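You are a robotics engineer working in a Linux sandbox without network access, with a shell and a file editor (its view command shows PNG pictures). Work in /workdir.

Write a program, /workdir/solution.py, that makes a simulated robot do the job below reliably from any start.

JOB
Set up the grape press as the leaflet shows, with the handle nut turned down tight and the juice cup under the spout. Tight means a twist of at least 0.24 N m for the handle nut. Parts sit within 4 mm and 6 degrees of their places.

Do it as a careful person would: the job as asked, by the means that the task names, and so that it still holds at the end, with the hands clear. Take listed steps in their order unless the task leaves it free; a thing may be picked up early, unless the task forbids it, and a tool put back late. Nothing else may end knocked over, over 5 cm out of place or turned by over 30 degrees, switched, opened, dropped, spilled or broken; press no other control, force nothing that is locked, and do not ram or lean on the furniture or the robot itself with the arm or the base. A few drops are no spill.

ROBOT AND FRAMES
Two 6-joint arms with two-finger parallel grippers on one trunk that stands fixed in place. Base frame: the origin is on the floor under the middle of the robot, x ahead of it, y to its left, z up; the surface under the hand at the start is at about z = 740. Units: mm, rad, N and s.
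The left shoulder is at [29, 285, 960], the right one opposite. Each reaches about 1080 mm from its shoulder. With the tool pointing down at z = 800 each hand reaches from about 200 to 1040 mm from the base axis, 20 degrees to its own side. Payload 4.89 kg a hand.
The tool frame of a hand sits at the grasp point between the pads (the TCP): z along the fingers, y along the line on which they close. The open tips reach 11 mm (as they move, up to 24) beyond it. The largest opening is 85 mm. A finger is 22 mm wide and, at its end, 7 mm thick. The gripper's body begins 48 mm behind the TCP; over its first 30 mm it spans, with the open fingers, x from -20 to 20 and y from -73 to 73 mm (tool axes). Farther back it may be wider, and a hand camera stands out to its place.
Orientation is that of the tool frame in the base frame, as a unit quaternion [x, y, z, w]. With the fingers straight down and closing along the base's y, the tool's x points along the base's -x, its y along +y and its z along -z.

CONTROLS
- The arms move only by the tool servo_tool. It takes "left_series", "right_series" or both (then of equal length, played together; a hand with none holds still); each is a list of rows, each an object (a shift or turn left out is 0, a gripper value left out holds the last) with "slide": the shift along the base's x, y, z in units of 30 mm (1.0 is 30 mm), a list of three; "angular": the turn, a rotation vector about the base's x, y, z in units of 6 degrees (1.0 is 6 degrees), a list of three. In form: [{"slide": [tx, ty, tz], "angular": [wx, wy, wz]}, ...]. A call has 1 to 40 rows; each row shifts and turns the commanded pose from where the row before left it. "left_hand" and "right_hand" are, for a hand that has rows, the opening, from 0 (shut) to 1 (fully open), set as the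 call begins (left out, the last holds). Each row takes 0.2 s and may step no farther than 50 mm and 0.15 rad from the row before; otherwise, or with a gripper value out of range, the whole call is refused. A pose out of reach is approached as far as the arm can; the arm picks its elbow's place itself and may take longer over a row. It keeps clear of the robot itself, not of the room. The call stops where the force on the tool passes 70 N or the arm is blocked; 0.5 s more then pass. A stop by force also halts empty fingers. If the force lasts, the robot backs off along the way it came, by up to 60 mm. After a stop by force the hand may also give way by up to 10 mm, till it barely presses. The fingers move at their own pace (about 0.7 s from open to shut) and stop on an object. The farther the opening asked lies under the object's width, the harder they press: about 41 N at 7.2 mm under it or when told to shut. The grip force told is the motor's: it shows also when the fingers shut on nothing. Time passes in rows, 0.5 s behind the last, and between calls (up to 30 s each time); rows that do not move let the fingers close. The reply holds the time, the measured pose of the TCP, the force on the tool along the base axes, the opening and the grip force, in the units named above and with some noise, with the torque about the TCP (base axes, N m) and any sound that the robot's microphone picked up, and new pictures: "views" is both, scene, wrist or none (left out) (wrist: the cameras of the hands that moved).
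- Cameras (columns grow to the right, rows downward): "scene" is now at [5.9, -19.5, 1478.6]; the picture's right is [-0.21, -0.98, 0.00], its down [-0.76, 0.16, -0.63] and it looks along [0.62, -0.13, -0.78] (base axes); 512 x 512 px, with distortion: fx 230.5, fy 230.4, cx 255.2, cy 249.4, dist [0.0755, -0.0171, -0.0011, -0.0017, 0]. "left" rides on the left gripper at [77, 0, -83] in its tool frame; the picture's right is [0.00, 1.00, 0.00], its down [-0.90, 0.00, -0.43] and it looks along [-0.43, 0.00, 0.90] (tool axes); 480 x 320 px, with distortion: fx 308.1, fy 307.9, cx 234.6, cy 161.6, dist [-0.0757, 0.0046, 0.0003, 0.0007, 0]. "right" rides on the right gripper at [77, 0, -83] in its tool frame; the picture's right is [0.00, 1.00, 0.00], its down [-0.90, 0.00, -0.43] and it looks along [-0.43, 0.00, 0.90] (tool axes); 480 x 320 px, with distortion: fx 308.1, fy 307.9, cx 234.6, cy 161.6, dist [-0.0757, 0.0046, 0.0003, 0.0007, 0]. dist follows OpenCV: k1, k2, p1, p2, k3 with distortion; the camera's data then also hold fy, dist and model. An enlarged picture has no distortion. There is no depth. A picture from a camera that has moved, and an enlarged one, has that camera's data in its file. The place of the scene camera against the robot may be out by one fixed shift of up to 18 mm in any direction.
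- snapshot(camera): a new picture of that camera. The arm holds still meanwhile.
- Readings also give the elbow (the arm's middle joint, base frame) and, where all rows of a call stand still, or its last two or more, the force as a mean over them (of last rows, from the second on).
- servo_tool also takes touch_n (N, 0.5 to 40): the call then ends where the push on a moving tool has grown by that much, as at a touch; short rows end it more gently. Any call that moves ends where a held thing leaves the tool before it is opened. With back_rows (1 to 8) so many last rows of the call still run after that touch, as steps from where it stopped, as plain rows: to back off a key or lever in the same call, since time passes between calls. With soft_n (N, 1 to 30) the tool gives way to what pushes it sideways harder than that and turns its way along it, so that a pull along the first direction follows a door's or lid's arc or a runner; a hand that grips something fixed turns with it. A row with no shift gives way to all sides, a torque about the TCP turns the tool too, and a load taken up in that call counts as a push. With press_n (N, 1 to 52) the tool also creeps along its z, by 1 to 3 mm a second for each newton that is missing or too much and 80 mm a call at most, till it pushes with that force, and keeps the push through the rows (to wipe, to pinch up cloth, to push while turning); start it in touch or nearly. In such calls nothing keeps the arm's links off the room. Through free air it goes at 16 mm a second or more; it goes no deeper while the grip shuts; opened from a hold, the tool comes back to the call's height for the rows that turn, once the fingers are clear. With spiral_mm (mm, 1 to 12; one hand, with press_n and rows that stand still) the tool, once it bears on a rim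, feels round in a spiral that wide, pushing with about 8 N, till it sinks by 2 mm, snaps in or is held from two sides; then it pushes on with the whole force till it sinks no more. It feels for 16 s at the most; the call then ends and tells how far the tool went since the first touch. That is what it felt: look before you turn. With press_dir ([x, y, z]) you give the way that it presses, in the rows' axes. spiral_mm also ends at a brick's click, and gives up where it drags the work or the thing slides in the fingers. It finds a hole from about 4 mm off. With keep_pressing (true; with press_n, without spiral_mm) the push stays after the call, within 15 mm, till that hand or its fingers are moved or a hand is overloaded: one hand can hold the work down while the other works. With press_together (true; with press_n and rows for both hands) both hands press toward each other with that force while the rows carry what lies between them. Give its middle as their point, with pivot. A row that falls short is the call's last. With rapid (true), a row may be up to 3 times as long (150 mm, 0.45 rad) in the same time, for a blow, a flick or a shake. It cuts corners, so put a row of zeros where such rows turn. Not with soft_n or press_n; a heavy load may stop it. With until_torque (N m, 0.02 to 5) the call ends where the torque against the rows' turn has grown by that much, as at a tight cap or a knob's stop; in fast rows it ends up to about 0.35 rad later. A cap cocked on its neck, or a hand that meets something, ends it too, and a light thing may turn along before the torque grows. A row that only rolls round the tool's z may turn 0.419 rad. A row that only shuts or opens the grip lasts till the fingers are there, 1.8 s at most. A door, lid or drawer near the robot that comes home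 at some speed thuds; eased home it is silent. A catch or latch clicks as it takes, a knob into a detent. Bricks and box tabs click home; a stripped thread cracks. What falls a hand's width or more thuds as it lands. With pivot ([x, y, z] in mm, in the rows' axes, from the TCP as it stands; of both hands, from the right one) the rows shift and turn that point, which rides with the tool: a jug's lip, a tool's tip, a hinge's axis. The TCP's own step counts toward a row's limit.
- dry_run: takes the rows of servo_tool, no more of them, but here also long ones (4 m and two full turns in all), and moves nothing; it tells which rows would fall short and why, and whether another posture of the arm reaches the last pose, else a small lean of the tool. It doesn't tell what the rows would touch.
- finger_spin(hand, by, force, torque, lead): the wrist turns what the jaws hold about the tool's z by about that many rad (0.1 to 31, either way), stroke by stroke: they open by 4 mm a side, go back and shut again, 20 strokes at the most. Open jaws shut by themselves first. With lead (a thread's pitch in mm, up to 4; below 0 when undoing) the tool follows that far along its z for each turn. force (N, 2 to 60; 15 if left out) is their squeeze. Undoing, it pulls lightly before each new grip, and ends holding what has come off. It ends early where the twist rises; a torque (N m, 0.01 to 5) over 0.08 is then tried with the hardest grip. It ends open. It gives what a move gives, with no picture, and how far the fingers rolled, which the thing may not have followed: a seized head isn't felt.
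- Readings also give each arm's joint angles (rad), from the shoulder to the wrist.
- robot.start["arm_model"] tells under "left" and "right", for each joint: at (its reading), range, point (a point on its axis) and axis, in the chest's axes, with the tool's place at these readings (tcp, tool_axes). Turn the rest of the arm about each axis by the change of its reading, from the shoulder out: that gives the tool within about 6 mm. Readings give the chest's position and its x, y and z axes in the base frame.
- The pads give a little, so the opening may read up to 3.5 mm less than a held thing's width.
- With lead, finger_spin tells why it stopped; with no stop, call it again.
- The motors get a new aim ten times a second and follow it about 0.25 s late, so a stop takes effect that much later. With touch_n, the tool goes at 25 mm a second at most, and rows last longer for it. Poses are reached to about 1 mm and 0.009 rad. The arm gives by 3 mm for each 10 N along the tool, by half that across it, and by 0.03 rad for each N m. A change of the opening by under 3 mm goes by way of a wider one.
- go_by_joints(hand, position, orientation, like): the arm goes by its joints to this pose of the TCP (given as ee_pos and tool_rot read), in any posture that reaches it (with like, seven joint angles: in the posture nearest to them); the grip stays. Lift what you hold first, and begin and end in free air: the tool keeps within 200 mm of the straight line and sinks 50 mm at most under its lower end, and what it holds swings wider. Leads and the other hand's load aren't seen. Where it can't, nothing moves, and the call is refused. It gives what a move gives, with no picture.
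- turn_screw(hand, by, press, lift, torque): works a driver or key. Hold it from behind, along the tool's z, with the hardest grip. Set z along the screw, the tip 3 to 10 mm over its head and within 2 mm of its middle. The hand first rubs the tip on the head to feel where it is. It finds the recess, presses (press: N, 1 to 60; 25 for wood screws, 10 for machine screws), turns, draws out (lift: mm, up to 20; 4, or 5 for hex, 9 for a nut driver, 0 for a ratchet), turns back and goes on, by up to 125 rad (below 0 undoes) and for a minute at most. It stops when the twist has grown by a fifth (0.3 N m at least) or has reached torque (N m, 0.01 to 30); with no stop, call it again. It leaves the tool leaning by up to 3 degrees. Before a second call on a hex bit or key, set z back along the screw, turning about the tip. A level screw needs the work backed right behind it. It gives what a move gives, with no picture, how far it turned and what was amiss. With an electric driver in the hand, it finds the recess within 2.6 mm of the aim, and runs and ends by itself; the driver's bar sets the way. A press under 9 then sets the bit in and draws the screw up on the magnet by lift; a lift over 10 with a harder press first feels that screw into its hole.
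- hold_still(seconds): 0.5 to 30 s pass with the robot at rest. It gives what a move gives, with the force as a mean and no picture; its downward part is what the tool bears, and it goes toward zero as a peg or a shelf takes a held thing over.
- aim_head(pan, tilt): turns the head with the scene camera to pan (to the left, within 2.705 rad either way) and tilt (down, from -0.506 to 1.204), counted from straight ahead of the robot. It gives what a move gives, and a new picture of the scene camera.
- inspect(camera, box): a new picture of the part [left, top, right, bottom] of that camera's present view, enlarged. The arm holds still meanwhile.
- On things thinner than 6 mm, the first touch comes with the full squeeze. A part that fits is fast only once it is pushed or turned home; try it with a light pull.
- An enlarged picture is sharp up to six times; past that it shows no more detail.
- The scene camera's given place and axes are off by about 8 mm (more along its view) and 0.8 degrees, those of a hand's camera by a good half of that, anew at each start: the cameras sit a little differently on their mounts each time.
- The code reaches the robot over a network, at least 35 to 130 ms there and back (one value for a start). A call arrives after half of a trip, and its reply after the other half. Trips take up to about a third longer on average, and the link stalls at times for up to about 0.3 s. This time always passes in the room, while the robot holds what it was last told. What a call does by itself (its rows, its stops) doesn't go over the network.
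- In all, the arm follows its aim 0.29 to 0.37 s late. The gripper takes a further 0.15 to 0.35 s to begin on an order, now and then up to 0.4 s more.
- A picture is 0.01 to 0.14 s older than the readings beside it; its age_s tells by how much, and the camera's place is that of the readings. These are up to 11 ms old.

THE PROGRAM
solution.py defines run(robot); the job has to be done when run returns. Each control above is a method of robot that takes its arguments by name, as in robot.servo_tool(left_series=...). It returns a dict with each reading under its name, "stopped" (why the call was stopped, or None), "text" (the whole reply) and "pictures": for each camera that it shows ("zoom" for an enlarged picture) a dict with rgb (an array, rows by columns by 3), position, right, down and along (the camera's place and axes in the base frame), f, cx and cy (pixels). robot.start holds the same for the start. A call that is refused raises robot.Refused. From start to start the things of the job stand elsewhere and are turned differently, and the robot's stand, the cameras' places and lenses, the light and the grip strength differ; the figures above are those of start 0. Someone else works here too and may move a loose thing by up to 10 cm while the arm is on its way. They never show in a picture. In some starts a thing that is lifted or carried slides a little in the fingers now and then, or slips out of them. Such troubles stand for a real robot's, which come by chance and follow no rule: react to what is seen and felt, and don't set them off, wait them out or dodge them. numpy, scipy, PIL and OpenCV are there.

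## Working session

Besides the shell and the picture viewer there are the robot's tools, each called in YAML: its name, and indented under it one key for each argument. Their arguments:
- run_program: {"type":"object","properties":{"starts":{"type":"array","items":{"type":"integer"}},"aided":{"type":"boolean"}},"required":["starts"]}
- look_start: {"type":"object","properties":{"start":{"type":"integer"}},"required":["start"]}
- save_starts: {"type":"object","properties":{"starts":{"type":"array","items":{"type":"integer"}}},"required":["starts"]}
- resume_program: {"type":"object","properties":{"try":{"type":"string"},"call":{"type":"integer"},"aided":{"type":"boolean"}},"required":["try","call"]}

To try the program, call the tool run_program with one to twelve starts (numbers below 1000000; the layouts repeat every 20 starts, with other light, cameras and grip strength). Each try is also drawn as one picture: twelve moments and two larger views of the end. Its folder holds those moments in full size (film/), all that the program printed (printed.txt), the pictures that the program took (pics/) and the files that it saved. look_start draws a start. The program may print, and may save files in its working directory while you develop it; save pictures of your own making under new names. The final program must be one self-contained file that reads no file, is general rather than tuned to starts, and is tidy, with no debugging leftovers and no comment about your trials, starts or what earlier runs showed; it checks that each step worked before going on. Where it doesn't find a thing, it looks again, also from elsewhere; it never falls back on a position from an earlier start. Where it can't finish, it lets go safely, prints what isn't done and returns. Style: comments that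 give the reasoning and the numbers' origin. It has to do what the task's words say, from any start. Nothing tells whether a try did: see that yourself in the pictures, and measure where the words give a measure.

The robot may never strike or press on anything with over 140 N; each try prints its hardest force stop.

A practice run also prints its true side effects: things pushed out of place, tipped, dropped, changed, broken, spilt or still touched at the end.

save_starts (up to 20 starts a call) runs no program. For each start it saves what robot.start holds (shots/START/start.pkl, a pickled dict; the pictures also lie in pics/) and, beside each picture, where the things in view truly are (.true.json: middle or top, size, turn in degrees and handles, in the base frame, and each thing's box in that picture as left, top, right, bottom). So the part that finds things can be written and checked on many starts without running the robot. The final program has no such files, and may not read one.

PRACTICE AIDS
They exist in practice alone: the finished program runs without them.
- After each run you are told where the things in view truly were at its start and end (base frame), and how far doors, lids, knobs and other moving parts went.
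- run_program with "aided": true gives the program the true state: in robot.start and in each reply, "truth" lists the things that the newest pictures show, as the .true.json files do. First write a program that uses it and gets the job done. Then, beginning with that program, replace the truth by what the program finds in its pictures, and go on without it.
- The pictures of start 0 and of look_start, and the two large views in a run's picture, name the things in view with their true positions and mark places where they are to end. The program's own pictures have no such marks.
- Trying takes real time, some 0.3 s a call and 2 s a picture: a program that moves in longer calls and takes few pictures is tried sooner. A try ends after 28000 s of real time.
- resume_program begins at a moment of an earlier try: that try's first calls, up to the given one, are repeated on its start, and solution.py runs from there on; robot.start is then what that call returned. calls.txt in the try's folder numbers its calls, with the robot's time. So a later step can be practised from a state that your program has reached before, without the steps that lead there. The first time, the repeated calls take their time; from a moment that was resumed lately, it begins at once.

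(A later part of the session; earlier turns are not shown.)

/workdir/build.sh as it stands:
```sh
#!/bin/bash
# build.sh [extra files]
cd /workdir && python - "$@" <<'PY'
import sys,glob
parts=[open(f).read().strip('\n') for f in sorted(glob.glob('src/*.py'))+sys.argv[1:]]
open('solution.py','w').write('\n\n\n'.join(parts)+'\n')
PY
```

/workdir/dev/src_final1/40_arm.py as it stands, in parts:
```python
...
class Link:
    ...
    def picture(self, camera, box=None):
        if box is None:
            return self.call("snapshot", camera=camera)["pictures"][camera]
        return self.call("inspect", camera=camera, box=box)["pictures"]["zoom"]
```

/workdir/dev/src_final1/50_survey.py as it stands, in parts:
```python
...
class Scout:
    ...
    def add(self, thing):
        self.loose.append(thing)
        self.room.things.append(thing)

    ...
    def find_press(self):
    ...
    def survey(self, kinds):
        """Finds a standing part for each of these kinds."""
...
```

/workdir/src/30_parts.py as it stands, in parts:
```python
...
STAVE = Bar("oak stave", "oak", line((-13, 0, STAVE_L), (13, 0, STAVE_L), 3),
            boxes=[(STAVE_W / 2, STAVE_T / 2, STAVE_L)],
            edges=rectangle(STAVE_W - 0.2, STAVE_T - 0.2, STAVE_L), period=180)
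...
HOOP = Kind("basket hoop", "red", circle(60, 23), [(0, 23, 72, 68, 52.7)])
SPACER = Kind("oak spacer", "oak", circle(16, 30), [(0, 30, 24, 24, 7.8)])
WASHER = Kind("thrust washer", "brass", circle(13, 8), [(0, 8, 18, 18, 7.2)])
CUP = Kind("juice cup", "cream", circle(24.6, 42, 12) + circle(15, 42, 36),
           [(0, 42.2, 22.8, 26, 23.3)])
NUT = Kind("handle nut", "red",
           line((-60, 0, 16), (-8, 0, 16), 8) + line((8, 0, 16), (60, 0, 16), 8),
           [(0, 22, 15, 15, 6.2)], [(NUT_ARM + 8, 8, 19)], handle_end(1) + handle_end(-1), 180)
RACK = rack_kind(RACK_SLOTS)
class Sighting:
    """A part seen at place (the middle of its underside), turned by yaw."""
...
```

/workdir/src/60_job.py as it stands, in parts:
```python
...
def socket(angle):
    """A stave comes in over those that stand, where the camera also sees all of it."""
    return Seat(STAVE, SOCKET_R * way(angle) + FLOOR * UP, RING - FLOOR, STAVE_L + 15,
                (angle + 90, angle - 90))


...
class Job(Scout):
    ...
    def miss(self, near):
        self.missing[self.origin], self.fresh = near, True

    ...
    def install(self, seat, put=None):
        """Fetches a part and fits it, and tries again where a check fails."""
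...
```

```bash
cd /workdir; cat src/60_job.py
```

```text
# ---------------------------------------------------------------- the job

# The spindle rises through a part while it is lowered, so the hand leans out of its way, the
# more the deeper the part goes. The offsets put the pads' middle on the part's axis (on the
# hoop's rim) and leave about 2 mm under the finger tips.
GRIPS = {STRAINER: Hold(STRAINER, 24, 43, (9, 0, -30)), PLATE: Hold(PLATE, 26, 41, (9, 0, -54)),
         SPACER: Hold(SPACER, 48, 32, (8, 0, -28)), WASHER: Hold(WASHER, 36, 6, (2, 0, -24.5)),
         NUT: Hold(NUT, 30, 8, (2, 0, -28)), STAVE: Hold(STAVE, 10, 36, (7, 0, -112)),
         HOOP: Hold(HOOP, 18, 36, (7, 61, -32)), CUP: Hold(CUP, 52, 36, (8, 0, -36))}

# Each level is the top of the part below; the nut hangs on the thread 10 mm over its seat.
PLATE_SEAT, SPACER_SEATS, WASHER_SEAT, NUT_SEAT, THREAD = 84, (146, 176), 206, 214, 224
HOOP_SEAT = FLOOR + STAVE_L - 20        # its groove is 20 mm deep
CUP_R = SPOUT_R + 2.5                   # the spout's mouth ends just short of the cup's middle
TIGHT = 0.55                            # N m: the task's 0.24 and six times the reading's noise

# Rounded edges guide a part in from 1.5 mm off, and each move lands up to 1 mm off by chance:
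# so the middle is tried twice, and then these places (ahead, left) round it.
PROBES = [(0, 0), (0, 0), (2, 0), (-2, 0), (0, 1.5), (0, -1.5), (4, 0), (-4, 0)]
TRIES = 10
ROOM = 13                               # of opening round a lying part, which is seen to 3 mm
FLATTEST = (-62, 45)                    # leans at which wrist and camera still clear the table


class Seat:
    """Where a part belongs: at offset from the press's foot.

    It is brought in rise mm higher, and meets what guides it mouth mm over the seat."""

    def __init__(self, kind, offset, mouth, rise, headings=range(0, 360, 10)):
        self.kind, self.offset, self.mouth, self.rise = kind, offset, mouth, rise
        self.headings = headings


def on_spindle(kind, level):
    return Seat(kind, level * UP, TIP - level, TIP + 16 - level)


def socket(angle):
    """A stave comes in over those that stand, where the camera also sees all of it."""
    return Seat(STAVE, SOCKET_R * way(angle) + FLOOR * UP, RING - FLOOR, STAVE_L + 15,
                (angle + 90, angle - 90))


def peering(thing, heading):
    """The tool pose for a last look at a part; a leaning hand stands back, so as not to hide it."""
    return GRIPS[thing.kind].tool(thing.place + 70 * UP - (thing.kind.radius + 5) * way(heading),
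                                  heading)


def pinches(kind):
    """Holds with the pads at their usual place, at each lean that the part's shape allows.

    A stave can also be taken by its narrow sides, and farther from its end."""
    usual = GRIPS[kind]
    sides, depths, most = [(usual.width, 0)], [0], 85
    if kind is STAVE:
        sides, depths, most = sides + [(STAVE_W, 90)], [0, 20, 40], 75
    for (width, spin), depth, lean in product(sides, depths, range(-most, most + 1, 10)):
        # The pads' middle lies 13 mm beyond the TCP.
        offset = usual.offset + depth * UP + 13 * (rot(0, usual.lean) - rot(0, lean)) @ UP
        hold, balls = Hold(kind, width, lean, offset, spin=spin), gripper_balls(width + ROOM)
        pose, solids = hold.tool(np.zeros(3), 0), Sighting(kind, np.zeros(3), spin).solids()
        if all((gaps((balls[:, :3] - back * UP) @ axes(pose).T + pose[:3], solids)
                > balls[:, 3]).all() for back in (0, 15, 30)):
            yield hold


def resting(hold):
    """The hold to aim by when a part is set down: its lowest point counts as its place.

    Where the tool cannot lie flat enough, the part is left tipped by up to 40 degrees and falls
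    onto its base. A stave has to be upright, but its slot holds it high over the table."""
    lean = hold.lean if hold.kind is STAVE else np.clip(hold.lean, *FLATTEST)
    tip = rot(0, lean - hold.lean)
    lowest = ((hold.kind.hull() + hold.offset) @ tip[2]).min()
    return Hold(hold.kind, hold.width, lean, [*(tip @ hold.offset)[:2], lowest], hold.roll)


class Job(Scout):
    def __init__(self, robot):
        super().__init__(robot)
        self.todo = ["strainer", "pressing plate", "staves", "hoop", "spacers", "washer",
                     "handle nut", "cup"]
        self.origin = None      # the part that was last reached for, as it stood
        self.missing = {}       # for each lost part, as it last stood: where to look for it
        self.fresh = False      # whether the last of those is yet to be looked for
        self.shunned = []       # (part, heading, opening) where the hand met something unknown
        self.barred = []        # the tool poses of pinches in which it did
        self.bare = []          # places on the table where fitted parts have stood

    # -------------------------------------------------------- picking

    def best_heading(self, hand, grip, place, headings, opening, rise, without=()):
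        """Of these headings, the one with most room for the hand, and its merit in mm."""
        solids, best = self.room.solids(without), (-np.inf, None)
        middle = hand.azimuth(place)
        for heading in middle + wrap(np.array(headings) - middle):
            pose = grip.tool(place, heading)
            if abs(heading - middle) > 135 or not hand.reaches(raised(pose, rise)):
                continue
            balls = hand.balls(pose, opening)
            if self.room.clearance(balls, solids) < -0.5:
                continue
            # Room round the gripper's body and reach to spare count up to a point, and a
            # straight wrist settles the rest.
            body = balls[np.linalg.norm(balls[:, :3] - pose[:3], axis=1) > 45]
            merit = (min(self.room.clearance(body, solids), 25) - abs(heading - middle) / 15
                     + min(hand.spare(raised(pose, rise)), 100) / 5)
            best = max(best, (merit, heading), key=lambda option: option[0])
        return best

    def pick_plan(self, hand, thing):
        """The merit, heading and opening for picking this part; a wide opening forgives more."""
        grip, middle = GRIPS[thing.kind], hand.azimuth(thing.place)
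        turns = wrap(thing.yaw + np.arange(0, 360, thing.kind.period or 10) - middle)
        reached = [one for one in middle + turns if hand.reaches(peering(thing, one))]
        rise = STAVE_L + 20 if thing.kind is STAVE else 75      # a stave rises over its fellows
        for opening in grip.width + np.array([14, 7] if thing.kind is STAVE else [26, 12, 7]):
            bad = [one for part, one, wide in self.shunned if part is thing and wide <= opening]
            headings = [one for one in reached if all(abs(wrap(one - b)) > 35 for b in bad)]
            merit, heading = self.best_heading(hand, grip, thing.place, headings, opening, rise,
                                               [thing])
            if heading is not None:
                break
        return merit, heading, opening

    def put_plan(self, hand, grip, seat, wider=12, without=()):
        """The merit and heading for putting a part in its seat."""
        return self.best_heading(hand, grip, hand.foot + seat.offset, seat.headings,
                                 grip.width + wider, seat.rise, without)

    def carrier(self, thing, seat):
        """The hand that does both ends of the part's trip best; None if neither has room."""
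        merits = [min(self.pick_plan(hand, thing)[0],
                      self.put_plan(hand, GRIPS[thing.kind], seat, without=[thing])[0])
                  + 5 * (hand is self.busy) for hand in self.hands]
        return self.hands[np.argmax(merits)] if max(merits) > -np.inf else None

    def fetch(self, seat):
        """Lifts a part for this seat."""
        # Where a lost part cannot be had at once, taking its fellows away first may lay it open.
        if self.missing and not self.waiting(seat.kind):
            self.regain(seat)
        elif self.missing and self.fresh:
            with suppress(Lost):
                self.regain(seat)
        for thing in self.waiting(seat.kind):
            hand = self.carrier(thing, seat)
            if hand:
                self.grasp(hand, thing)
                return hand.must(hand.shift(30 * UP, step=10))
        if not self.shunned:
            raise Lost(f"no hand has room to take the {seat.kind.name} to its place")
        self.shunned = []
        raise Trouble("something was in the way on every side")

    def grasp(self, hand, thing):
        """Measures the part from close by, comes down round it by feel and shuts the fingers."""
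        kind, grip = thing.kind, GRIPS[thing.kind]
        _, heading, opening = self.pick_plan(hand, thing)
        if heading is None:
            raise Trouble("the hand has no room round it")
        self.origin = thing
        self.use(hand)
        hand.travel(peering(thing, heading), opening)
        pic = hand.look(thing.hull(5))
        seen = refine(pic, kind, np.r_[thing.place[:2], standing_level(hand, kind)], thing.yaw, 4)
        seen = refine(pic, kind, seen.place, seen.yaw, 2)
        if seen.quality < 0.3:      # the bare table's grain matches a tenth of the edges
            if kind is STAVE and self.check_rack() > 4:
                raise Trouble("the rack is not where it was seen")
            self.remove(thing)
            self.miss(thing.place)
            raise Trouble("it is not where it was seen")
        thing.place, thing.yaw = seen.place, seen.yaw
        if kind.period:
            heading += wrap(seen.yaw - heading, kind.period)
        goal = grip.tool(seen.place, heading)
        if hand.move(raised(goal, 55), step=20) or hand.move(goal, step=5, touch_n=6):
            self.shunned.append((thing, heading, opening))
            raise Trouble(f"the hand met something {hand.pose()[2] - goal[2]:.0f} mm over it")
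        hand.settle(goal, grip.point())
        self.remove(thing)
        self.shut(hand, grip, seen.place, np.eye(3), opening)

    def shut(self, hand, grip, place, R, opening):
        """Shuts the fingers on a part that has this place and these axes."""
        width = hand.grip(0)
        if not -PAD_GIVE < width - grip.width < 2:
            self.miss(place)
            hand.grip(opening)
            raise Trouble(f"the fingers shut to {width:.0f} mm, not to {grip.width} mm")
        hand.hold = grip.seen_at(hand.pose(), place, R)
        hand.hold.offset[1], hand.hold.roll = grip.offset[1], 0.0       # the pads centre it

    def release(self, hand, wider=12):
        hold, hand.hold = hand.hold, None
        hand.grip(hold.width + wider)

    # -------------------------------------------------------- parts that get away

    def miss(self, near):
        self.missing[self.origin], self.fresh = near, True

    def left_at(self, place):
        """Notes that the part has left the fingers there."""
        if self.origin.kind is STAVE and apart(place, self.origin.place) < 15:
            # It has likely gone into its slot; the next reach for it will tell.
            self.missing.pop(self.origin, None)
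            self.add(self.origin)
        else:
            self.miss(place)

    def rest_plan(self, hand, hold):
        """The merit, heading and seat for putting the part back where it last stood."""
        origin, seat = self.origin, Seat(hold.kind, self.origin.place - hand.foot, 0, 25)
        if hold.kind is STAVE:
            seat = Seat(STAVE, seat.offset, RACK_TOP - RACK_FLOOR, 25,
                        origin.yaw + hold.spin + np.array([0, 180]))
        elif hold.kind.period:
            seat.headings = origin.yaw + np.array([0, 180])
        return *self.put_plan(hand, resting(hold), seat, 6), seat

    def set_down(self, hand):
        """Puts the held part back where it last stood, or else down where it is."""
        _, heading, seat = self.rest_plan(hand, hand.hold)
        home = False
        if heading is not None:
            with suppress(Trouble):
                hand.travel(resting(hand.hold).tool(self.origin.place + seat.rise * UP, heading))
                home = seat.mouth and self.lower(hand, seat, heading) < 4
        if not home:
            hand.shift((self.room.foot[2] - hand.pose()[2]) * UP, step=4, touch_n=8)
        self.left_at(hand.hold.part(hand.pose())[0])
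        self.release(hand, 6 if seat.mouth else 16)
        hand.shift(35 * UP, step=10)

    def pinch_plans(self, hand, kind, place, R):
        """Ways to take a part as it lies: a merit, the hold, its frame for that, and the way in."""
        frames, solids = [(place, R)], self.room.solids()
        if kind in EITHER_END_UP:
            frames.append((place + kind.height * R[:, 2], R @ rot(0, 0, 180)))
        # It lies on the table or on the rack, and its height is seen to within 5 mm.
        on_rack = kind.lowest(place, R) > hand.foot[2] + RACK_TOP - 5
        ground = hand.foot[2] + RACK_TOP * on_rack
        for hold, (place, R), turn in product(pinches(kind), frames,
                                              range(0, 360, kind.period or 15)):
            frame = R @ rot(turn - hold.spin)
            tool = frame @ rot(0, hold.lean)
            if tilt(tool) > 60:
                continue
            pose = hand.pose_of(place - frame @ hold.offset, tool @ DOWN)
            # What lies flat is taken by the fingers' corners, just off the ground.
            balls = hand.balls(pose, hold.width)
            lift = max(0, ground + 2.5 - balls[balls[:, 3] == 1, 2].min())
            pose = raised(pose, lift)
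            back = np.r_[pose[:3] + 70 * tool[:, 2], pose[3:]]
            path = [raised(back, 100), back, pose]
            if not all(hand.reaches(one, 15) for one in path) or any(
                    apart(pose, bad) < 30 and np.linalg.norm(turn_between(pose, bad)) < 25
                    for bad in self.barred):
                continue
            room = [self.room.clearance(hand.balls(one, hold.width + ROOM), solids)
                    for one in steps(path, 15, 90)]
            if min(room) > 0:
                yield (min(room[-4], 25) - lift - tilt(tool) / 3
                       - abs(pose[3] - hand.azimuth(pose)) / 15, hold, (place, R), path)

    def lay_plan(self, hand, hold, frame, goal):
        """The merit and tool pose for laying a part, tipped as it is, where a fitted one stood.

        It is laid along the arm: a flat pinch then has room over the table's front edge."""
        (place, R), solids, best = frame, self.room.solids(), (-np.inf, None)
        middle = place + hold.kind.height / 2 * R[:, 2]
        level = goal[2] - hold.kind.lowest(place, R) + hand.foot[2] + 25
        if any(apart(middle, spot) < 40 for spot in self.bare):
            return best
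        for spot, flip in product(self.bare, (0, 180)):
            turn = rot(hand.azimuth(spot) + flip - bearing(R[:, 2]))
            tcp = np.r_[(spot + turn @ (goal[:3] - middle))[:2], level]
            pose = hand.pose_of(tcp, turn @ axes(goal))
< truncated lines 285-286 >
...ld.kind.size:
                merit = -apart(spot, middle) / 20 - abs(pose[3] - hand.azimuth(pose)) / 15
                best = max(best, (merit, pose), key=lambda option: option[0])
        return best

    def rescue_plan(self, seer, place, R):
        """The hand and pinch that can stand the part up, or else lay it out, and the lay pose."""
        plans = []
        for hand in self.hands:
            for merit, hold, frame, path in self.pinch_plans(hand, self.origin.kind,
                                                             place + hand.foot - seer.foot, R):
                tipped = abs(hold.lean - np.clip(hold.lean, *FLATTEST))
                rest = self.rest_plan(hand, hold)[0] - tipped
                lay, laid = self.lay_plan(hand, hold, frame, path[-1])
                if max(rest, lay) > -np.inf:
                    plans.append(((merit + rest, merit + lay), hand, hold, frame, path, laid))
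        if not plans:
            raise Lost(f"no hand can take the {self.origin.kind.name} as it lies")
        return max(plans, key=lambda plan: plan[0])[1:]

    def rescue(self, seer, place, R):
        """Takes a tipped or hemmed-in part back to where it last stood, or else into the open."""
        hand, hold, frame, (over, back, goal), laid = self.rescue_plan(seer, place, R)
        self.use(hand)
        hand.travel(over, hold.width + ROOM)
        self.miss(place)
        if hand.move(back, goal, step=5, touch_n=6):
            self.barred.append(goal)
            raise Trouble("the hand met something on its way to where it lies")
        hand.settle(goal)
        self.shut(hand, hold, *frame, hold.width + ROOM)
        # Going out the way it came also draws the part from under the pan.
        hand.move(raised(goal, 8), raised(back, 8), step=5, touch_n=15)
        if laid is None or self.rest_plan(hand, hand.hold)[1] is not None:
            self.set_down(hand)
        else:
            hand.travel(laid)
            hand.shift(-40 * UP, step=2, touch_n=5)
            self.miss(hand.pose()[:3])
            self.release(hand)
            hand.shift(35 * UP, step=10)

    def regain(self, seat):
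        """Looks for the part that was lost last, and makes it a waiting part again."""
        self.origin, near = list(self.missing.items())[-1]
        kind, self.fresh = self.origin.kind, False
        hand, place, R = self.search(kind, near)
        # The search is good to 3 degrees and 3 mm. A stave stands firm only in its slot.
        if (tilt(R) > 5 or abs(place[2] - standing_level(hand, kind)) > 4
                or kind is STAVE and apart(place, self.origin.place) > 10):
            self.rescue(hand, place, R)
            raise Trouble(f"it lay at {np.round(place)}, tipped by {tilt(R):.0f} degrees")
        thing = Sighting(kind, np.r_[place[:2], standing_level(hand, kind)], bearing(R[:, 0]))
        if not self.carrier(thing, seat):
            self.rescue(hand, thing.place, rot(thing.yaw))
            raise Trouble(f"it stood at {np.round(place)}, with no room for the usual hold")
        del self.missing[self.origin]
        self.add(thing)

    # -------------------------------------------------------- fitting

    def check_hold(self, hand):
        """Measures the part in the fingers, and gives the share of its edges that show."""
        hold, pose = hand.hold, hand.pose()
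        seen, turned, share = locate_held(hand.look(), hold.kind, *GRIPS[hold.kind].part(pose),
                                          pose[:3])
        place, R = hold.part(pose)
        # Changes under 2 mm and 2 degrees are no more than the fit's own error.
        if share > SURE_ENLARGED and (np.linalg.norm(seen - place) > 2 or tilt(R.T @ turned) > 2):
            hand.hold = hold.seen_at(pose, seen, turned)
        return share

    def lower(self, hand, seat, heading):
        """Brings the held part into its seat by feel, and gives its height over the seat."""
        hold, place, over = hand.hold, hand.foot + seat.offset, seat.mouth + 4

        def height():
            return hold.part(hand.pose())[0][2] - place[2]

        # Dragging a part over a rim would turn it in the fingers, so it is lifted in between.
        for ahead, left in PROBES:
            goal = hold.tool(place + rot(heading) @ (ahead, left, over), heading)
            if not hand.move(goal, step=5, touch_n=8):
                hand.settle(goal, hold.point())
                hand.shift((seat.mouth - 13 - over) * UP, step=2.5, touch_n=10)
            if height() < seat.mouth - 10:
                break
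            hand.shift(5 * UP)
            over = height()
        else:
            raise Trouble(f"it bears on something {over - 5:.0f} mm over its seat")
        # The arm gives by 3 mm for 10 N, so aiming 5 mm too deep presses the part home.
        for _ in range(3):
            hand.shift(-(height() + 5) * UP, step=4, touch_n=12)
            if height() < 3:
                break
        return height()

    def put(self, hand, seat):
        _, heading = self.put_plan(hand, hand.hold, seat)
        if heading is not None:
            hand.travel(hand.hold.tool(hand.foot + seat.offset + seat.rise * UP, heading))
        # A stave that does not show well is still tried, as feeling for a socket does no harm.
        if heading is None or self.check_hold(hand) < 0.35 and seat.kind is not STAVE:
            self.set_down(hand)
            raise Trouble("it sits askew in the fingers")
        height = self.lower(hand, seat, heading)
        if seat.kind is HOOP:
            # Its far side can rest on a stave while the near side is home.
            self.check_hold(hand)
            place, R = hand.hold.part(hand.pose())
            height = place[2] - hand.foot[2] - HOOP_SEAT
            if tilt(R) > 4:
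                raise Trouble(f"it lies {tilt(R):.0f} degrees askew on the staves")
        # A part that is on the spindle falls the last bit by itself.
        if not -8 < height < (4 if seat.kind in (STAVE, HOOP) else 10):
            raise Trouble(f"it stops {height:.0f} mm over its seat")
        self.release(hand)
        self.room.things.append(Sighting(seat.kind, self.room.foot + seat.offset, heading))
        hand.shift(32 * UP, step=10)

    def sight(self, hand, kind, offset, slant=35):
        """Looks for a part at this offset from the press's foot, from up to three sides."""
        place = hand.foot + offset
        for turn in (0, 40, -40):
            self.view(hand, place + kind.height * UP, 300, turn, slant)
            seen = self.look_closely(hand, Sighting(kind, place, 0))
            if seen and seen.quality > POSSIBLE:
                return seen
        return None

    def recover(self, seat, start_over):
        """Frees the hand after trouble. Tells whether the part has fallen into its seat."""
        hand = self.busy
        hold, hand.hold = hand.hold, None
        width = hand.grip(0) if hold else 0
        place = hold.part(hand.pose())[0] if hold else None
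        hand.shift(30 * UP, step=5, touch_n=15)
        if width > 3:
            start_over |= width < hold.width - PAD_GIVE
            hand.hold, hold.width = hold, width
            if start_over:
                self.set_down(hand)
        elif hold:
            if apart(place, hand.foot + seat.offset) < 15:
                seen = self.sight(hand, seat.kind, seat.offset)
                if seen and apart(seen.place, hand.foot + seat.offset) < 3:
                    self.room.things.append(seen)
                    return True
            self.left_at(place)
        return False

    def install(self, seat, put=None):
        """Fetches a part and fits it, and tries again where a check fails."""
        for attempt in range(TRIES):
            try:
                if not self.busy.hold:
                    self.fetch(seat)
                return (put or self.put)(self.busy, seat)
            except Lost:
                raise
            except Trouble as trouble:
                print(f"{seat.kind.name}: {trouble}")
            with suppress(Trouble):
                if self.recover(seat, start_over=attempt % 3 == 2):
                    return None
        raise Trouble(f"{TRIES} tries with the {seat.kind.name} failed")

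    # -------------------------------------------------------- the nut and the cup

    def screw_down(self, hand, yaw):
        """Turns the nut by half turns till it holds the twist; gives the twist that was read."""
        # The grip takes in the hub at any height on the thread; the open tips clear the handle.
        low, high = (hand.foot + (NUT_SEAT + dz) * UP for dz in (29, 60))
        middle = hand.azimuth(hand.foot)
        # Over a far press the arm is at full stretch, so it draws back a little as it rises.
        high = hand.drawn_in(np.r_[high, middle, 0, 0])[:3]
        # The thread's 10 mm at a pitch of 1.5 are 14 half turns.
        for stroke in range(24):
            # A stroke ends 70 degrees past the wrist's middle, which leaves 80 for tightening.
            heading = middle + 60 + wrap(yaw - middle - 60, 180)
            goal = np.r_[low, heading, 0, 0]
            if stroke:
                hand.must(hand.move(np.r_[high, yaw, 0, 0], np.r_[high, heading, 0, 0]))
            else:
                hand.travel(np.r_[high, heading, 0, 0], 52)
            hand.must(hand.move(goal, step=5, touch_n=8))
            hand.settle(goal)
            if not -PAD_GIVE < hand.grip(0) - GRIPS[NUT].width < 2:
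                raise Trouble(f"the fingers shut to {hand.read('width'):.0f} mm on its hub")
            rows = int(np.ceil((heading - middle + 70) / 15))
            turn = (np.zeros(3), (middle - 70 - heading) / rows * UP)
            # Quick rows stop late, so they only go till the twist begins to rise.
            if hand.servo([turn] * rows + [STILL], press_n=4, until_torque=0.15):
                # Should the hub slip, the handle comes to bear on a finger after 30 degrees.
                for _ in range(20):
                    hand.must(hand.servo([(np.zeros(3), -2 * UP)] * 2 + [STILL] * 3))
                    if hand.read("ft_torque")[2] > TIGHT:
                        return hand.read("ft_torque")[2]
            yaw = hand.pose()[3]
            hand.grip(52)
        raise Trouble("it turns without getting tight")

    def tighten(self):
        hand, nut = self.nearest_hand(self.room.foot), self.room.things[-1]
        for _ in range(3):
            try:
                seen = self.sight(hand, NUT, (NUT_SEAT + THREAD) / 2 * UP, 20)
                if not seen:
                    raise Trouble("it does not show on the spindle")
                nut.yaw = seen.yaw
                try:
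                    twist = self.screw_down(hand, nut.yaw)
                finally:
                    nut.yaw = hand.pose()[3]
                    hand.grip(52)
                    hand.move(hand.drawn_in(raised(hand.pose(), 30)), step=10)
                # Seen at 45 degrees, a nut that is too high seems as far off the spindle.
                seen = self.sight(hand, NUT, NUT_SEAT * UP, 45)
                if not seen or apart(seen.place, hand.foot) > 3.5:
                    raise Trouble("it does not show down on the washer")
                nut.place, nut.yaw = seen.place, seen.yaw
                return print(f"The handle nut holds {twist:.2f} N m.")
            except Trouble as trouble:
                print(f"handle nut: {trouble}")
        raise Trouble("the handle nut could not be tightened")

    def slide_cup(self, hand, place):
        """Takes the cup from where it stands to that place, 3 mm over the table."""
        heading, out = hand.pose()[3], way(hand.pose()[3] + 180)
        hand.shift(-22 * UP, step=2, touch_n=5)
        # Where the cup touches, it stands on the table, however far it has slid in the fingers.
        place = np.r_[place[:2], hand.hold.part(hand.pose())[0][2] + 4]
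        hand.shift(4 * UP)
        goal = hand.hold.tool(place, heading)
        if hand.move(goal, step=4, touch_n=5):
            hand.shift(45 * out, step=5)
            raise Trouble("it met something on its way under the spout")
        hand.settle(goal, hand.hold.point())
        hand.shift(-10 * UP, step=2, touch_n=5)
        self.release(hand, 18)
        hand.shift(35 * out, step=10)
        hand.shift(40 * UP)

    def put_cup(self, hand, seat):
        """The spout hangs 10 mm over the cup's rim, so the cup comes in from the front."""
        _, heading = self.put_plan(hand, hand.hold, seat)
        if heading is None:
            raise Trouble("the hand has no room under the spout")
        place = hand.foot + seat.offset
        hand.travel(hand.hold.tool(place + 45 * way(self.room.spout) + 14 * UP, heading))
        for _ in range(4):
            self.slide_cup(hand, place)
            cup = Sighting(CUP, place, 0)
            self.add(cup)
            seen = self.sight(hand, CUP, seat.offset)
            if not seen:
                self.remove(cup)
                self.miss(place)
                raise Trouble("it does not show under the spout")
            # The picture is good to 1 mm, so 2.5 keeps within the task's 4.
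            if apart(seen.place, place) < 2.5:
                return
            print(f"juice cup: it stands {apart(seen.place, place):.1f} mm off")
            cup.place = seen.place
            self.grasp(hand, cup)
        self.release(hand, 18)
        raise Trouble("it does not stay in its place")

    # -------------------------------------------------------- the leaflet's steps

    def work(self):
        self.find_press()
        self.survey([STRAINER, PLATE, RACK, HOOP, SPACER, SPACER, WASHER, NUT, CUP])
        stave_hand = self.find_staves()
        # The sockets that the hand by the rack finds hardest come first, while there is room.
        sockets = sorted((socket(self.room.spout + a) for a in range(18, 360, 36)),
                         key=lambda seat: self.put_plan(stave_hand, GRIPS[STAVE], seat)[0])
        for seats in ([on_spindle(STRAINER, FLOOR)], [on_spindle(PLATE, PLATE_SEAT)], sockets,
                      [Seat(HOOP, HOOP_SEAT * UP, 20, TIP + 16 - HOOP_SEAT)],
                      [on_spindle(SPACER, level) for level in SPACER_SEATS],
                      [on_spindle(WASHER, WASHER_SEAT)]):
            for seat in seats:
                self.install(seat)
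                if seat.kind in (STRAINER, PLATE):
                    self.bare.append(self.origin.place)
            self.todo.pop(0)
        self.install(on_spindle(NUT, THREAD))
        self.tighten()
        self.todo.pop(0)
        self.install(Seat(CUP, CUP_R * way(self.room.spout), 0, 60, [self.room.spout + 180]),
                     self.put_cup)
        self.todo.pop(0)

    def leave(self):
        """Sets down whatever is still held and takes the hand away."""
        hand = self.busy
        if hand and hand.hold:
            self.set_down(hand)
        if hand:
            self.park(hand)
```

```bash
cd /workdir; cat > dev/res411.py <<'E'


def work(job):
    job.link.start={'pictures':{n:job.link.picture(n) for n in ('left','right')}} | {k:v for k,v in job.link.start.items() if k!='pictures'}
    job.find_press(); job.survey([HOOP, SPACER, SPACER, WASHER, NUT, CUP]); z=job.room.foot[2]
    job.add(Sighting(RACK,np.array([667,168,z]),178)); job.bare=[np.array([489,137,z]),np.array([561,-323,z])]
    for a in range(18,360,36):
        if a!=234: job.room.things.append(Sighting(STAVE,job.room.foot+socket(a).offset,a+90))
    job.origin=Sighting(STAVE,np.array([706.3,140.3,z+6]),178); job.miss(np.array([720,100,z]))
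    job.install(socket(234))
Job.work=work
E
cat src/40_arm.py; cat src/50_survey.py | head -120; ./build.sh dev/trace.py dev/res411.py
```

```text
# ---------------------------------------------------------------- the arms

STILL = (np.zeros(3), np.zeros(3))
PAD_GIVE = 4.5      # a held thing may read 3.5 mm too narrow, and its size is known to 1 mm
CAMERA_AXES = rot(0, CAMERA_TILT) @ rot(90)


class Hold:
    """How a part sits in a hand. It is upright when the tool has this lean and roll; then its
    own frame lies at offset (ahead, left, up) from the TCP, turned by spin from the heading."""

    def __init__(self, kind, width, lean, offset, roll=0.0, spin=0.0):
        self.kind, self.width, self.lean, self.roll, self.spin = kind, width, lean, roll, spin
        self.offset = np.array(offset, float)

    def seen_at(self, pose, place, R):
        """The hold in which the part has this place and these axes at this tool pose."""
        to_hand = rot(*pose[3:]).T
        x, y, z = to_hand @ R[:, 2]
        lean, roll = np.degrees([np.arcsin(x), np.arctan2(y, z)])
        offset = rot(0, lean, roll) @ to_hand @ (place - pose[:3])
        return Hold(self.kind, self.width, lean, offset, roll, self.spin)

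    def tool(self, place, heading):
        """The tool pose that has the part upright at this place."""
        return np.r_[place - rot(heading) @ self.offset, heading, self.lean, self.roll]

    def part(self, pose):
        """The part's place and axes at this tool pose."""
        R = rot(*pose[3:]) @ rot(0, self.lean, self.roll).T
        return pose[:3] + R @ self.offset, R @ rot(self.spin)

    def point(self):
        """The part's place in the tool frame."""
        return (rot(0, self.lean, self.roll) @ DOWN).T @ self.offset


class Hand:
    """One arm: its pose, its reach, its moves and its camera."""

    # The left shoulder's place and the links' lengths, from robot.start["arm_model"].
    SHOULDER = (60.0, 420.0, 960.0)
    UPPER, FORE, OFFSET, WRIST, TOOL = 425.0, 392.0, 127.0, 100.0, 242.0

    def __init__(self, link, name):
        self.link, self.name = link, name
        self.side = 1 if name == "left" else -1
        self.mount, self.cast = np.zeros(6), None
        self.room = self.foot = self.hold = None    # foot: the room's, as this hand measures it
        self.bias = np.zeros(3)                     # what the position reading lacks

    def read(self, what):
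        return self.link.reply[f"{self.name}_{what}"]

    def pose(self):
        R = Rotation.from_quat(self.read("tool_rot")).as_matrix()
        return self.pose_of(self.read("ee_pos") + self.bias, R)

    def pose_of(self, tcp, R):
        pose, middle = np.r_[tcp, angles(R)], self.azimuth(tcp)
        pose[3] = middle + wrap(pose[3] - middle)       # the wrist cannot pass the far side
        return pose

    def align(self, views):
        """Takes out the millimetre by which the position reading is off, given (pose, picture)s.

        The camera's given place is that much off the reading in any pose, and by its own place
        on the hand, which differs from robot to robot and turns with the tool."""
        terms = np.vstack([np.c_[np.eye(3), axes(pose)] for pose, _ in views])
        offsets = np.concatenate([pic.given_p - pose[:3] for pose, pic in views])
        self.bias += np.linalg.lstsq(terms, offsets, rcond=None)[0][:3]

    def shoulder(self):
        return np.array(self.SHOULDER) * (1, self.side, 1)

    def azimuth(self, point):
        """The heading of the arm's plane when the wrist is over that point."""
        out = point[:3] - self.shoulder()
        return bearing(out) + self.side * np.degrees(
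            np.arcsin(min(1.0, self.OFFSET / np.hypot(*out[:2]))))

    def links(self, pose):
        """The reach to spare at this pose, and points along the wrist and the forearm."""
        z = axes(pose)[:, 2]
        wrist = pose[:3] - self.TOOL * z
        ahead = way(self.azimuth(wrist))
        across = np.cross(UP, ahead)
        knuckle = wrist - self.WRIST * unit(np.cross(z, across))
        end = knuckle + self.side * self.OFFSET * across
        span = np.linalg.norm(end - self.shoulder())
        bend = np.arccos(np.clip((self.FORE ** 2 + span ** 2 - self.UPPER ** 2)
                                 / (2 * self.FORE * span), -1, 1))
        back = unit(self.shoulder() - end)
        forearm = np.cos(bend) * back + np.sin(bend) * np.cross(across, back)
        points = [wrist, knuckle, (knuckle + end) / 2, end, end + 90 * forearm, end + 180 * forearm]
        return self.UPPER + self.FORE - span, np.array(points)

    def spare(self, pose):
        return self.links(pose)[0]

    def balls(self, pose, opening):
        """Balls that fill the gripper and the wrist (58 mm round its axes) at this pose."""
        tool, arm = gripper_balls(opening), self.links(pose)[1]
        return np.vstack([np.c_[tool[:, :3] @ axes(pose).T + pose[:3], tool[:, 3]],
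                          np.c_[arm, np.full(len(arm), 58.0)]])

    def margin(self, pose):
        """How far the arm is from full stretch, or from its fold (158 degrees at the elbow)."""
        spare = self.spare(pose)
        return min(spare, 655 - spare)

    def reaches(self, pose, margin=6.0):
        # The last joint turns 175 degrees either way from the arm's plane.
        return self.margin(pose) > margin and abs(pose[3] - self.azimuth(pose)) < 160

    def drawn_in(self, pose):
        """The pose, up to 20 mm nearer to the shoulder if the arm would be at full stretch."""
        pull = np.clip(1.1 * (8 - self.spare(pose)), 0, 20)
        return np.r_[pose[:3] - pull * way(self.azimuth(pose)), pose[3:]]

    def travel(self, goal, opening=None):
        """Goes to the goal by the shortest route that is in reach and keeps clear of the room."""
        start, room, hold = self.pose(), self.room, self.hold
        width = hold.width if hold else max(self.read("width"), opening or 0)
        solids, hull = room.solids(), hold.kind.hull() if hold else None
        margin = min(6.0, self.margin(start) - 2)

        def gap(pose, headroom=0.0):
            if not self.reaches(pose, margin):
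                return -np.inf
            balls = self.balls(pose, width)
            if hold:
                place, R = hold.part(pose)
                balls = np.vstack([balls, np.c_[hull @ R.T + place, np.zeros(len(hull))]])
            lowest = (balls[:, 2] - balls[:, 3]).min() - room.foot[2]
            return min(room.clearance(balls, solids), lowest - headroom)

        # Level legs keep 12 mm off what is known and 80 mm over the table, for what is not;
        # upright legs may stay as close as their ends are.
        headroom = 68.0 if apart(start, goal) > 60 else 0.0
        close = [min(gap(end) - 1, 5.0) for end in (start, goal)]
        routes = [[start, start, goal, goal]]
        for z in np.r_[start[2], goal[2], np.arange(min(start[2], goal[2]) + 25, TABLE + 480, 25)]:
            up, over = (self.drawn_in(raised(end, z - end[2])) for end in (start, goal))
            routes.append([start, up, over, goal])
            routes += [[start, up, np.r_[(room.foot + 150 * way(a))[:2], z, turned], over, goal]
                       for a in range(0, 360, 45) for turned in (goal[3:], (start + goal)[3:] / 2)]
        routes.sort(key=lambda route: np.linalg.norm(np.diff(route, axis=0)[:, :3], axis=1).sum())
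        for route in routes:
            if (all(gap(pose, headroom) > 12 for pose in route[1:-1])
                    and all(gap(pose, headroom) > 12 for pose in steps(route[1:-1], 15, 6))
                    and all(gap(pose) > least for leg, least in zip((route[:2], route[-2:]), close)
                            for pose in steps(leg, 10, 6))):
                return self.must(self.move(*route[1:], step=30 if hold else 45, opening=opening))
        raise Trouble(f"the {self.name} arm has no clear way to {np.round(goal[:3])}")

    def servo(self, rows, opening=None, **options):
        """Plays rows of (shift in mm, turn in degrees); gives why it stopped, or None."""
        series = [{"slide": [float(v) / 30 for v in shift], "angular": [float(v) / 6 for v in turn]}
                  for shift, turn in rows]
        if opening is not None:
            options[f"{self.name}_hand"] = float(np.clip(opening / 85, 0, 1))
        for i in range(0, len(series), 40):
            reply = self.link.call("servo_tool", **{f"{self.name}_series": series[i:i + 40]},
                                   **options)
            if self.hold and self.read("width") < self.hold.width - PAD_GIVE:
                raise Trouble("the fingers have closed on less than they held")
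            if reply["stopped"]:
                return reply["stopped"]
        return None

    def move(self, *poses, step=40.0, **options):
        """Goes through the poses on straight lines; gives why it did not get there, or None."""
        rows = []
        for leg in zip([self.pose(), *poses], poses):
            path = steps(leg, step, 7.0)
            if np.abs(leg[1] - leg[0]).max() > 0.01:
                # The arm lags by a row and a half; a still row keeps it from cutting the corner.
                rows += [(b[:3] - a[:3], turn_between(a, b)) for a, b in zip(path, path[1:])]
                rows.append(STILL)
        stopped, now = self.servo(rows + [STILL], **options), self.pose()
        # An arm at a joint's limit ends the call without a word; 10 mm is far over its error.
        if not stopped and np.linalg.norm(now[:3] - poses[-1][:3]) > 10:
            return f"it fell short of {np.round(poses[-1][:3])}"
        return stopped

    def settle(self, goal, point=np.zeros(3), within=0.5):
        """Corrects the pose till that point of the tool is where the goal has it.

        A move lands about 1 mm and half a degree off, so smaller turns are not worth making."""
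        for _ in range(5):
            now = self.pose()
            turn = turn_between(now, goal)
            miss = goal[:3] + axes(goal) @ point - now[:3] - axes(now) @ point
            if np.linalg.norm(turn) > 0.8:
                self.move(goal)
            elif np.hypot(*miss[:2]) > within or abs(miss[2]) > 2 * within:
                self.servo([(0.8 * miss, np.zeros(3)), STILL])
            else:
                return

    def shift(self, by, step=20.0, **options):
        count = max(1, int(np.ceil(np.linalg.norm(by) / step)))
        return self.servo([(np.asarray(by) / count, np.zeros(3))] * count + [STILL], **options)

    def must(self, stopped):
        if stopped:
            raise Trouble(f"the {self.name} arm was stopped: {stopped}")

    def look(self, points=None):
        """A picture; with points, enlarged on the part of the view that holds them."""
        pose, box = self.pose(), None
        if points is not None:
            view = dict(self.link.start["pictures"][self.name],
                        position=pose[:3] + axes(pose) @ CAMERA)
            view["right"], view["down"], view["along"] = (axes(pose) @ CAMERA_AXES).T
            box = zoom_box(Picture(view, self.mount), points)
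        pic = Picture(self.link.picture(self.name, box), self.mount, self.cast)
        pic.balls = self.balls(pose, self.read("width"))
        return pic

    def grip(self, opening):
        """Sets the opening; the fingers take up to 1.4 s to start and to get there."""
        self.servo([STILL] * 4, opening=opening)
        return self.read("width")


def turn_between(a, b):
    return Rotation.from_matrix(axes(b) @ axes(a).T).as_rotvec(degrees=True)


def steps(poses, length, angle):
    """The poses with more put between them, at most that length and angle apart."""
    path = [poses[0]]
    for a, b in zip(poses, poses[1:]):
        count = int(np.ceil(max(np.linalg.norm(b[:3] - a[:3]) / length,
                                np.linalg.norm(b[3:] - a[3:]) / angle, 1)))
        path += [a + (b - a) * (i + 1) / count for i in range(count)]
    return path


def zoom_box(pic, points):
    """The box with the picture's shape round these points; None if it would hardly enlarge."""
    size = np.array(pic.rgb.shape[1::-1], float)
    uv = np.clip(pic.project(points), 0, size)
    share = max(((uv.max(0) - uv.min(0) + 8) / size).max(), 1 / 5)
    if share > 0.85:
        return None
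    corner = np.clip((uv.max(0) + uv.min(0) - share * size) / 2, 0, size * (1 - share))
    return [int(v) for v in (*corner, *(corner + share * size))]


def view_pose(target, distance, heading, slant):
    """The tool pose whose camera looks at the target, slant degrees off the vertical."""
    pose = np.array([0, 0, 0, heading, slant - CAMERA_TILT, 0.0])
    R = axes(pose)
    pose[:3] = target - distance * (R @ CAMERA_AXES)[:, 2] - R @ CAMERA
    return pose


class Link:
    """The robot, with its newest readings."""

    def __init__(self, robot):
        self.robot, self.start, self.reply = robot, robot.start, robot.start

    def call(self, control, **arguments):
        try:
            reply = getattr(self.robot, control)(**arguments)
        except self.robot.Refused as refusal:
            raise Trouble(f"{control} was refused: {refusal}") from refusal
        if "left_ee_pos" in reply:
            self.reply = reply
        return reply

    def picture(self, camera, box=None):
        if box is None:
            return self.call("snapshot", camera=camera)["pictures"][camera]
        return self.call("inspect", camera=camera, box=box)["pictures"]["zoom"]




# ---------------------------------------------------------------- finding things

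# A sighting's quality is the share of a part's edges and colour that show. A look-alike has up
# to half of them in a wide picture, and less in an enlarged one, where edges are told apart.
SURE, SURE_ENLARGED, POSSIBLE = 0.7, 0.55, 0.4


class Scout:
    """Both hands, and what their cameras have found out about the room."""

    def __init__(self, robot):
        self.link = Link(robot)
        self.hands = [Hand(self.link, "left"), Hand(self.link, "right")]
        self.busy = self.room = None
        self.loose = []         # the parts that wait to be fitted

    def add(self, thing):
        self.loose.append(thing)
        self.room.things.append(thing)

    def remove(self, thing):
        self.loose.remove(thing)
        self.room.things.remove(thing)

    def waiting(self, kind):
        """The loose parts of this kind, nearest first: it hides the others from the camera."""
        return sorted((thing for thing in self.loose if thing.kind is kind),
                      key=lambda thing: thing.place[0])

    def nearest_hand(self, place):
        return min(self.hands, key=lambda hand: apart(hand.shoulder(), place))

    def park(self, hand):
        """Takes the hand high up to its own side, out of the head camera's view of the table."""
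        goal = np.array([420, hand.side * 520, TABLE + 360, 0, 0, 0.0])
        if hand.room:
            hand.travel(goal)
        else:
            hand.must(hand.move(raised(hand.pose(), max(0, goal[2] - hand.pose()[2])), goal))

    def use(self, hand):
        """Only one hand is at the press at a time."""
        if self.busy not in (None, hand):
            self.park(self.busy)
        self.busy = hand

    def view(self, hand, target, distance, turn=0.0, slant=20.0):
        """Brings the camera to look at the target; a flatter view takes less reach."""
        heading = hand.azimuth(target) + turn
        while hand.spare(view_pose(target, distance, heading, slant)) < 25 and slant < 70:
            slant += 3
        self.use(hand)
        hand.travel(view_pose(target, distance, heading, slant), 85)

    def measure_press(self, hand, near, swing):
        """Views the socket ring from several sides, which also calibrates the hand's camera.

        Views from far and near tell a shift of the camera from a turn; swing turns them all."""
        views, pics, rings, half = [], [], [], 60
        for turn, slant, distance in ((0, 25, 370), (65, 45, 330), (0, 58, 330), (0, 55, 215),
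                                      (-65, 45, 330), (-20, 25, 450)):
            if distance < 300 and not rings:
                break       # it is not safe to go near a thing that has not been measured
            self.view(hand, near, distance, turn + swing, slant)
            pic = hand.look(circle(RING_OUT + half / 2 + 5, 0).points + near)
            views.append((hand.pose(), pic))
            ring = find_ring(pic, near, half)
            if ring is not None:
                pics.append(pic)
                rings.append(ring)
                near, half = np.r_[ring[:2], TABLE + RING], 15
        if len(rings) < 5:      # with fewer, the ring's height is not told from the camera's tilt
            raise Trouble(f"the socket ring showed in only {len(rings)} views")
        hand.mount, ring, miss = calibrate(pics, rings)
        if miss > 1.0:
            raise Trouble(f"the views of the socket ring differ by {miss:.1f} pixels")
        hand.align(views)
        hand.foot = np.r_[ring[:2], ring[2] - RING]
        hand.cast = hand.look().cast        # the last view has much bare table in it
        return ring

    def pans(self):
        """Places where the head camera sees a pan; the head turns when those are used up."""
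        for pan in (None, 0.0, -0.5, 0.5):
            for hand in self.hands:
                self.park(hand)
            if pan is not None:
                self.link.call("aim_head", pan=pan, tilt=0.75)
            yield from pan_candidates(Picture(self.link.picture("scene")))

    def find_press(self):
        for near, swing in zip(self.pans(), cycle((0, 15, -15, 8, -8))):
            self.room = self.hands[0].room = self.hands[1].room = Room(near)
            try:
                left = self.measure_press(self.hands[0], near, swing)
                self.room.foot = self.hands[0].foot
                right = self.measure_press(self.hands[1], left[:3], swing)
                differ = np.linalg.norm(left[:3] - right[:3])
                if differ > 3:      # each is good to about 1 mm
                    raise Trouble(f"the two hands see it {differ:.0f} mm apart")
                break
            except Trouble as trouble:
                print(f"Press: {trouble}; looking again.")
        else:
            raise Trouble("the press was not found")
        self.room.foot = np.mean([hand.foot for hand in self.hands], 0)
        # The sockets give the yaw up to a tenth of a turn; the spout and three feet settle it.
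        yaw = left[3] + wrap(right[3] - left[3], 36) / 2
        pic = self.busy.look()
        marks = np.vstack([line((100, 0, 62), (SPOUT_R, 0, 60), 6).points]
                          + [[105 * way(a) + 4 * UP] * 2 for a in (60, 180, 300)])
        self.room.spout = max(yaw + np.arange(0, 360, 36),
                              key=lambda a: pic.share_of("red", marks @ rot(a).T + self.room.foot))

    def look_closely(self, hand, guess):
        """Finds the part within 25 mm of the guess in an enlarged picture, or gives None."""
        kind = guess.kind
        top = Map(hand.look(guess.hull(15)), guess.place, kind.radius + 25,
```

resume_program:
  try: "043_start411"
  call: 283

```text
start 411: the program ran to its end; ended at 644 s after 13 calls; force stops 0; side effects: none; picture: runs/049_start411/film.png
truly, at the start (base frame, mm): strainer disc middle [489.0, 137.0, 752.0], turned 175.0 degrees; pressing plate middle [561.0, -323.0, 771.0], turned 106.0 degrees; oak spacer middle [464.0, 32.0, 755.0], turned 115.0 degrees; oak spacer middle [488.0, -59.0, 755.0], turned 104.0 degrees; thrust washer middle [438.0, -138.0, 744.0], turned 20.0 degrees; oak stave middle [588.0, 197.0, 801.0], turned 178.0 degrees; oak stave middle [628.0, 195.0, 801.0], turned 178.0 degrees; oak stave middle [668.0, 194.0, 801.0], turned 178.0 degrees; oak stave middle [708.0, 192.0, 801.0], turned 178.0 degrees; oak stave middle [748.0, 191.0, 801.0], turned 178.0 degrees; oak stave middle [586.0, 145.0, 801.0], turned 178.0 degrees; oak stave middle [626.0, 144.0, 801.0], turned 178.0 degrees; oak stave middle [666.0, 142.0, 801.0], turned 178.0 degrees; oak stave middle [706.0, 140.0, 801.0], turned 178.0 degrees; oak stave middle [746.0, 139.0,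 801.0], turned 178.0 degrees; basket hoop middle [715.0, -317.0, 751.0], turned 85.0 degrees
truly, at the end (base frame, mm): strainer disc middle [681.0, -90.0, 812.0], turned 164.0 degrees; pressing plate middle [680.0, -90.0, 855.0], turned 126.0 degrees; oak spacer middle [464.0, 32.0, 755.0], turned 115.0 degrees; oak spacer middle [488.0, -59.0, 755.0], turned 104.0 degrees; thrust washer middle [438.0, -138.0, 744.0], turned 20.0 degrees; oak stave middle [736.0, -108.0, 855.0], turned -108.0 degrees; oak stave middle [645.0, -42.0, 855.0], turned -144.0 degrees; oak stave middle [736.0, -72.0, 855.0], turned -72.0 degrees; oak stave middle [680.0, -149.0, 855.0], turned -180.0 degrees; oak stave middle [715.0, -42.0, 855.0], turned 144.0 degrees; oak stave middle [715.0, -138.0, 855.0], turned -144.0 degrees; oak stave middle [624.0, -72.0, 855.0], turned -108.0 degrees; oak stave middle [624.0, -108.0, 855.0], turned 108.0 degrees; oak stave middle [754.0, 38.0, 745.0], turned 179.0 degrees; oak stave middle [680.0, -31.0, 855.0], turned 180.0 degrees; basket hoop middle [715.0, -317.0, 751.0], turned 85.0 degrees
Press: the socket ring showed in only 0 views; looking again. [11]
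Press: the left arm has no clear way to [ 501. -378.  921.]; looking again. [13]
Press: the left arm has no clear way to [ 189.  261. 1072.]; looking again. [13]
Stopped: the left arm has no clear way to [ 420.  520. 1100.]. Not done: strainer, pressing plate, staves, hoop, spacers, washer,  [13]
The hand could not be taken away: the left arm has no clear way to [ 420.  520. 1100.]. [13]
```

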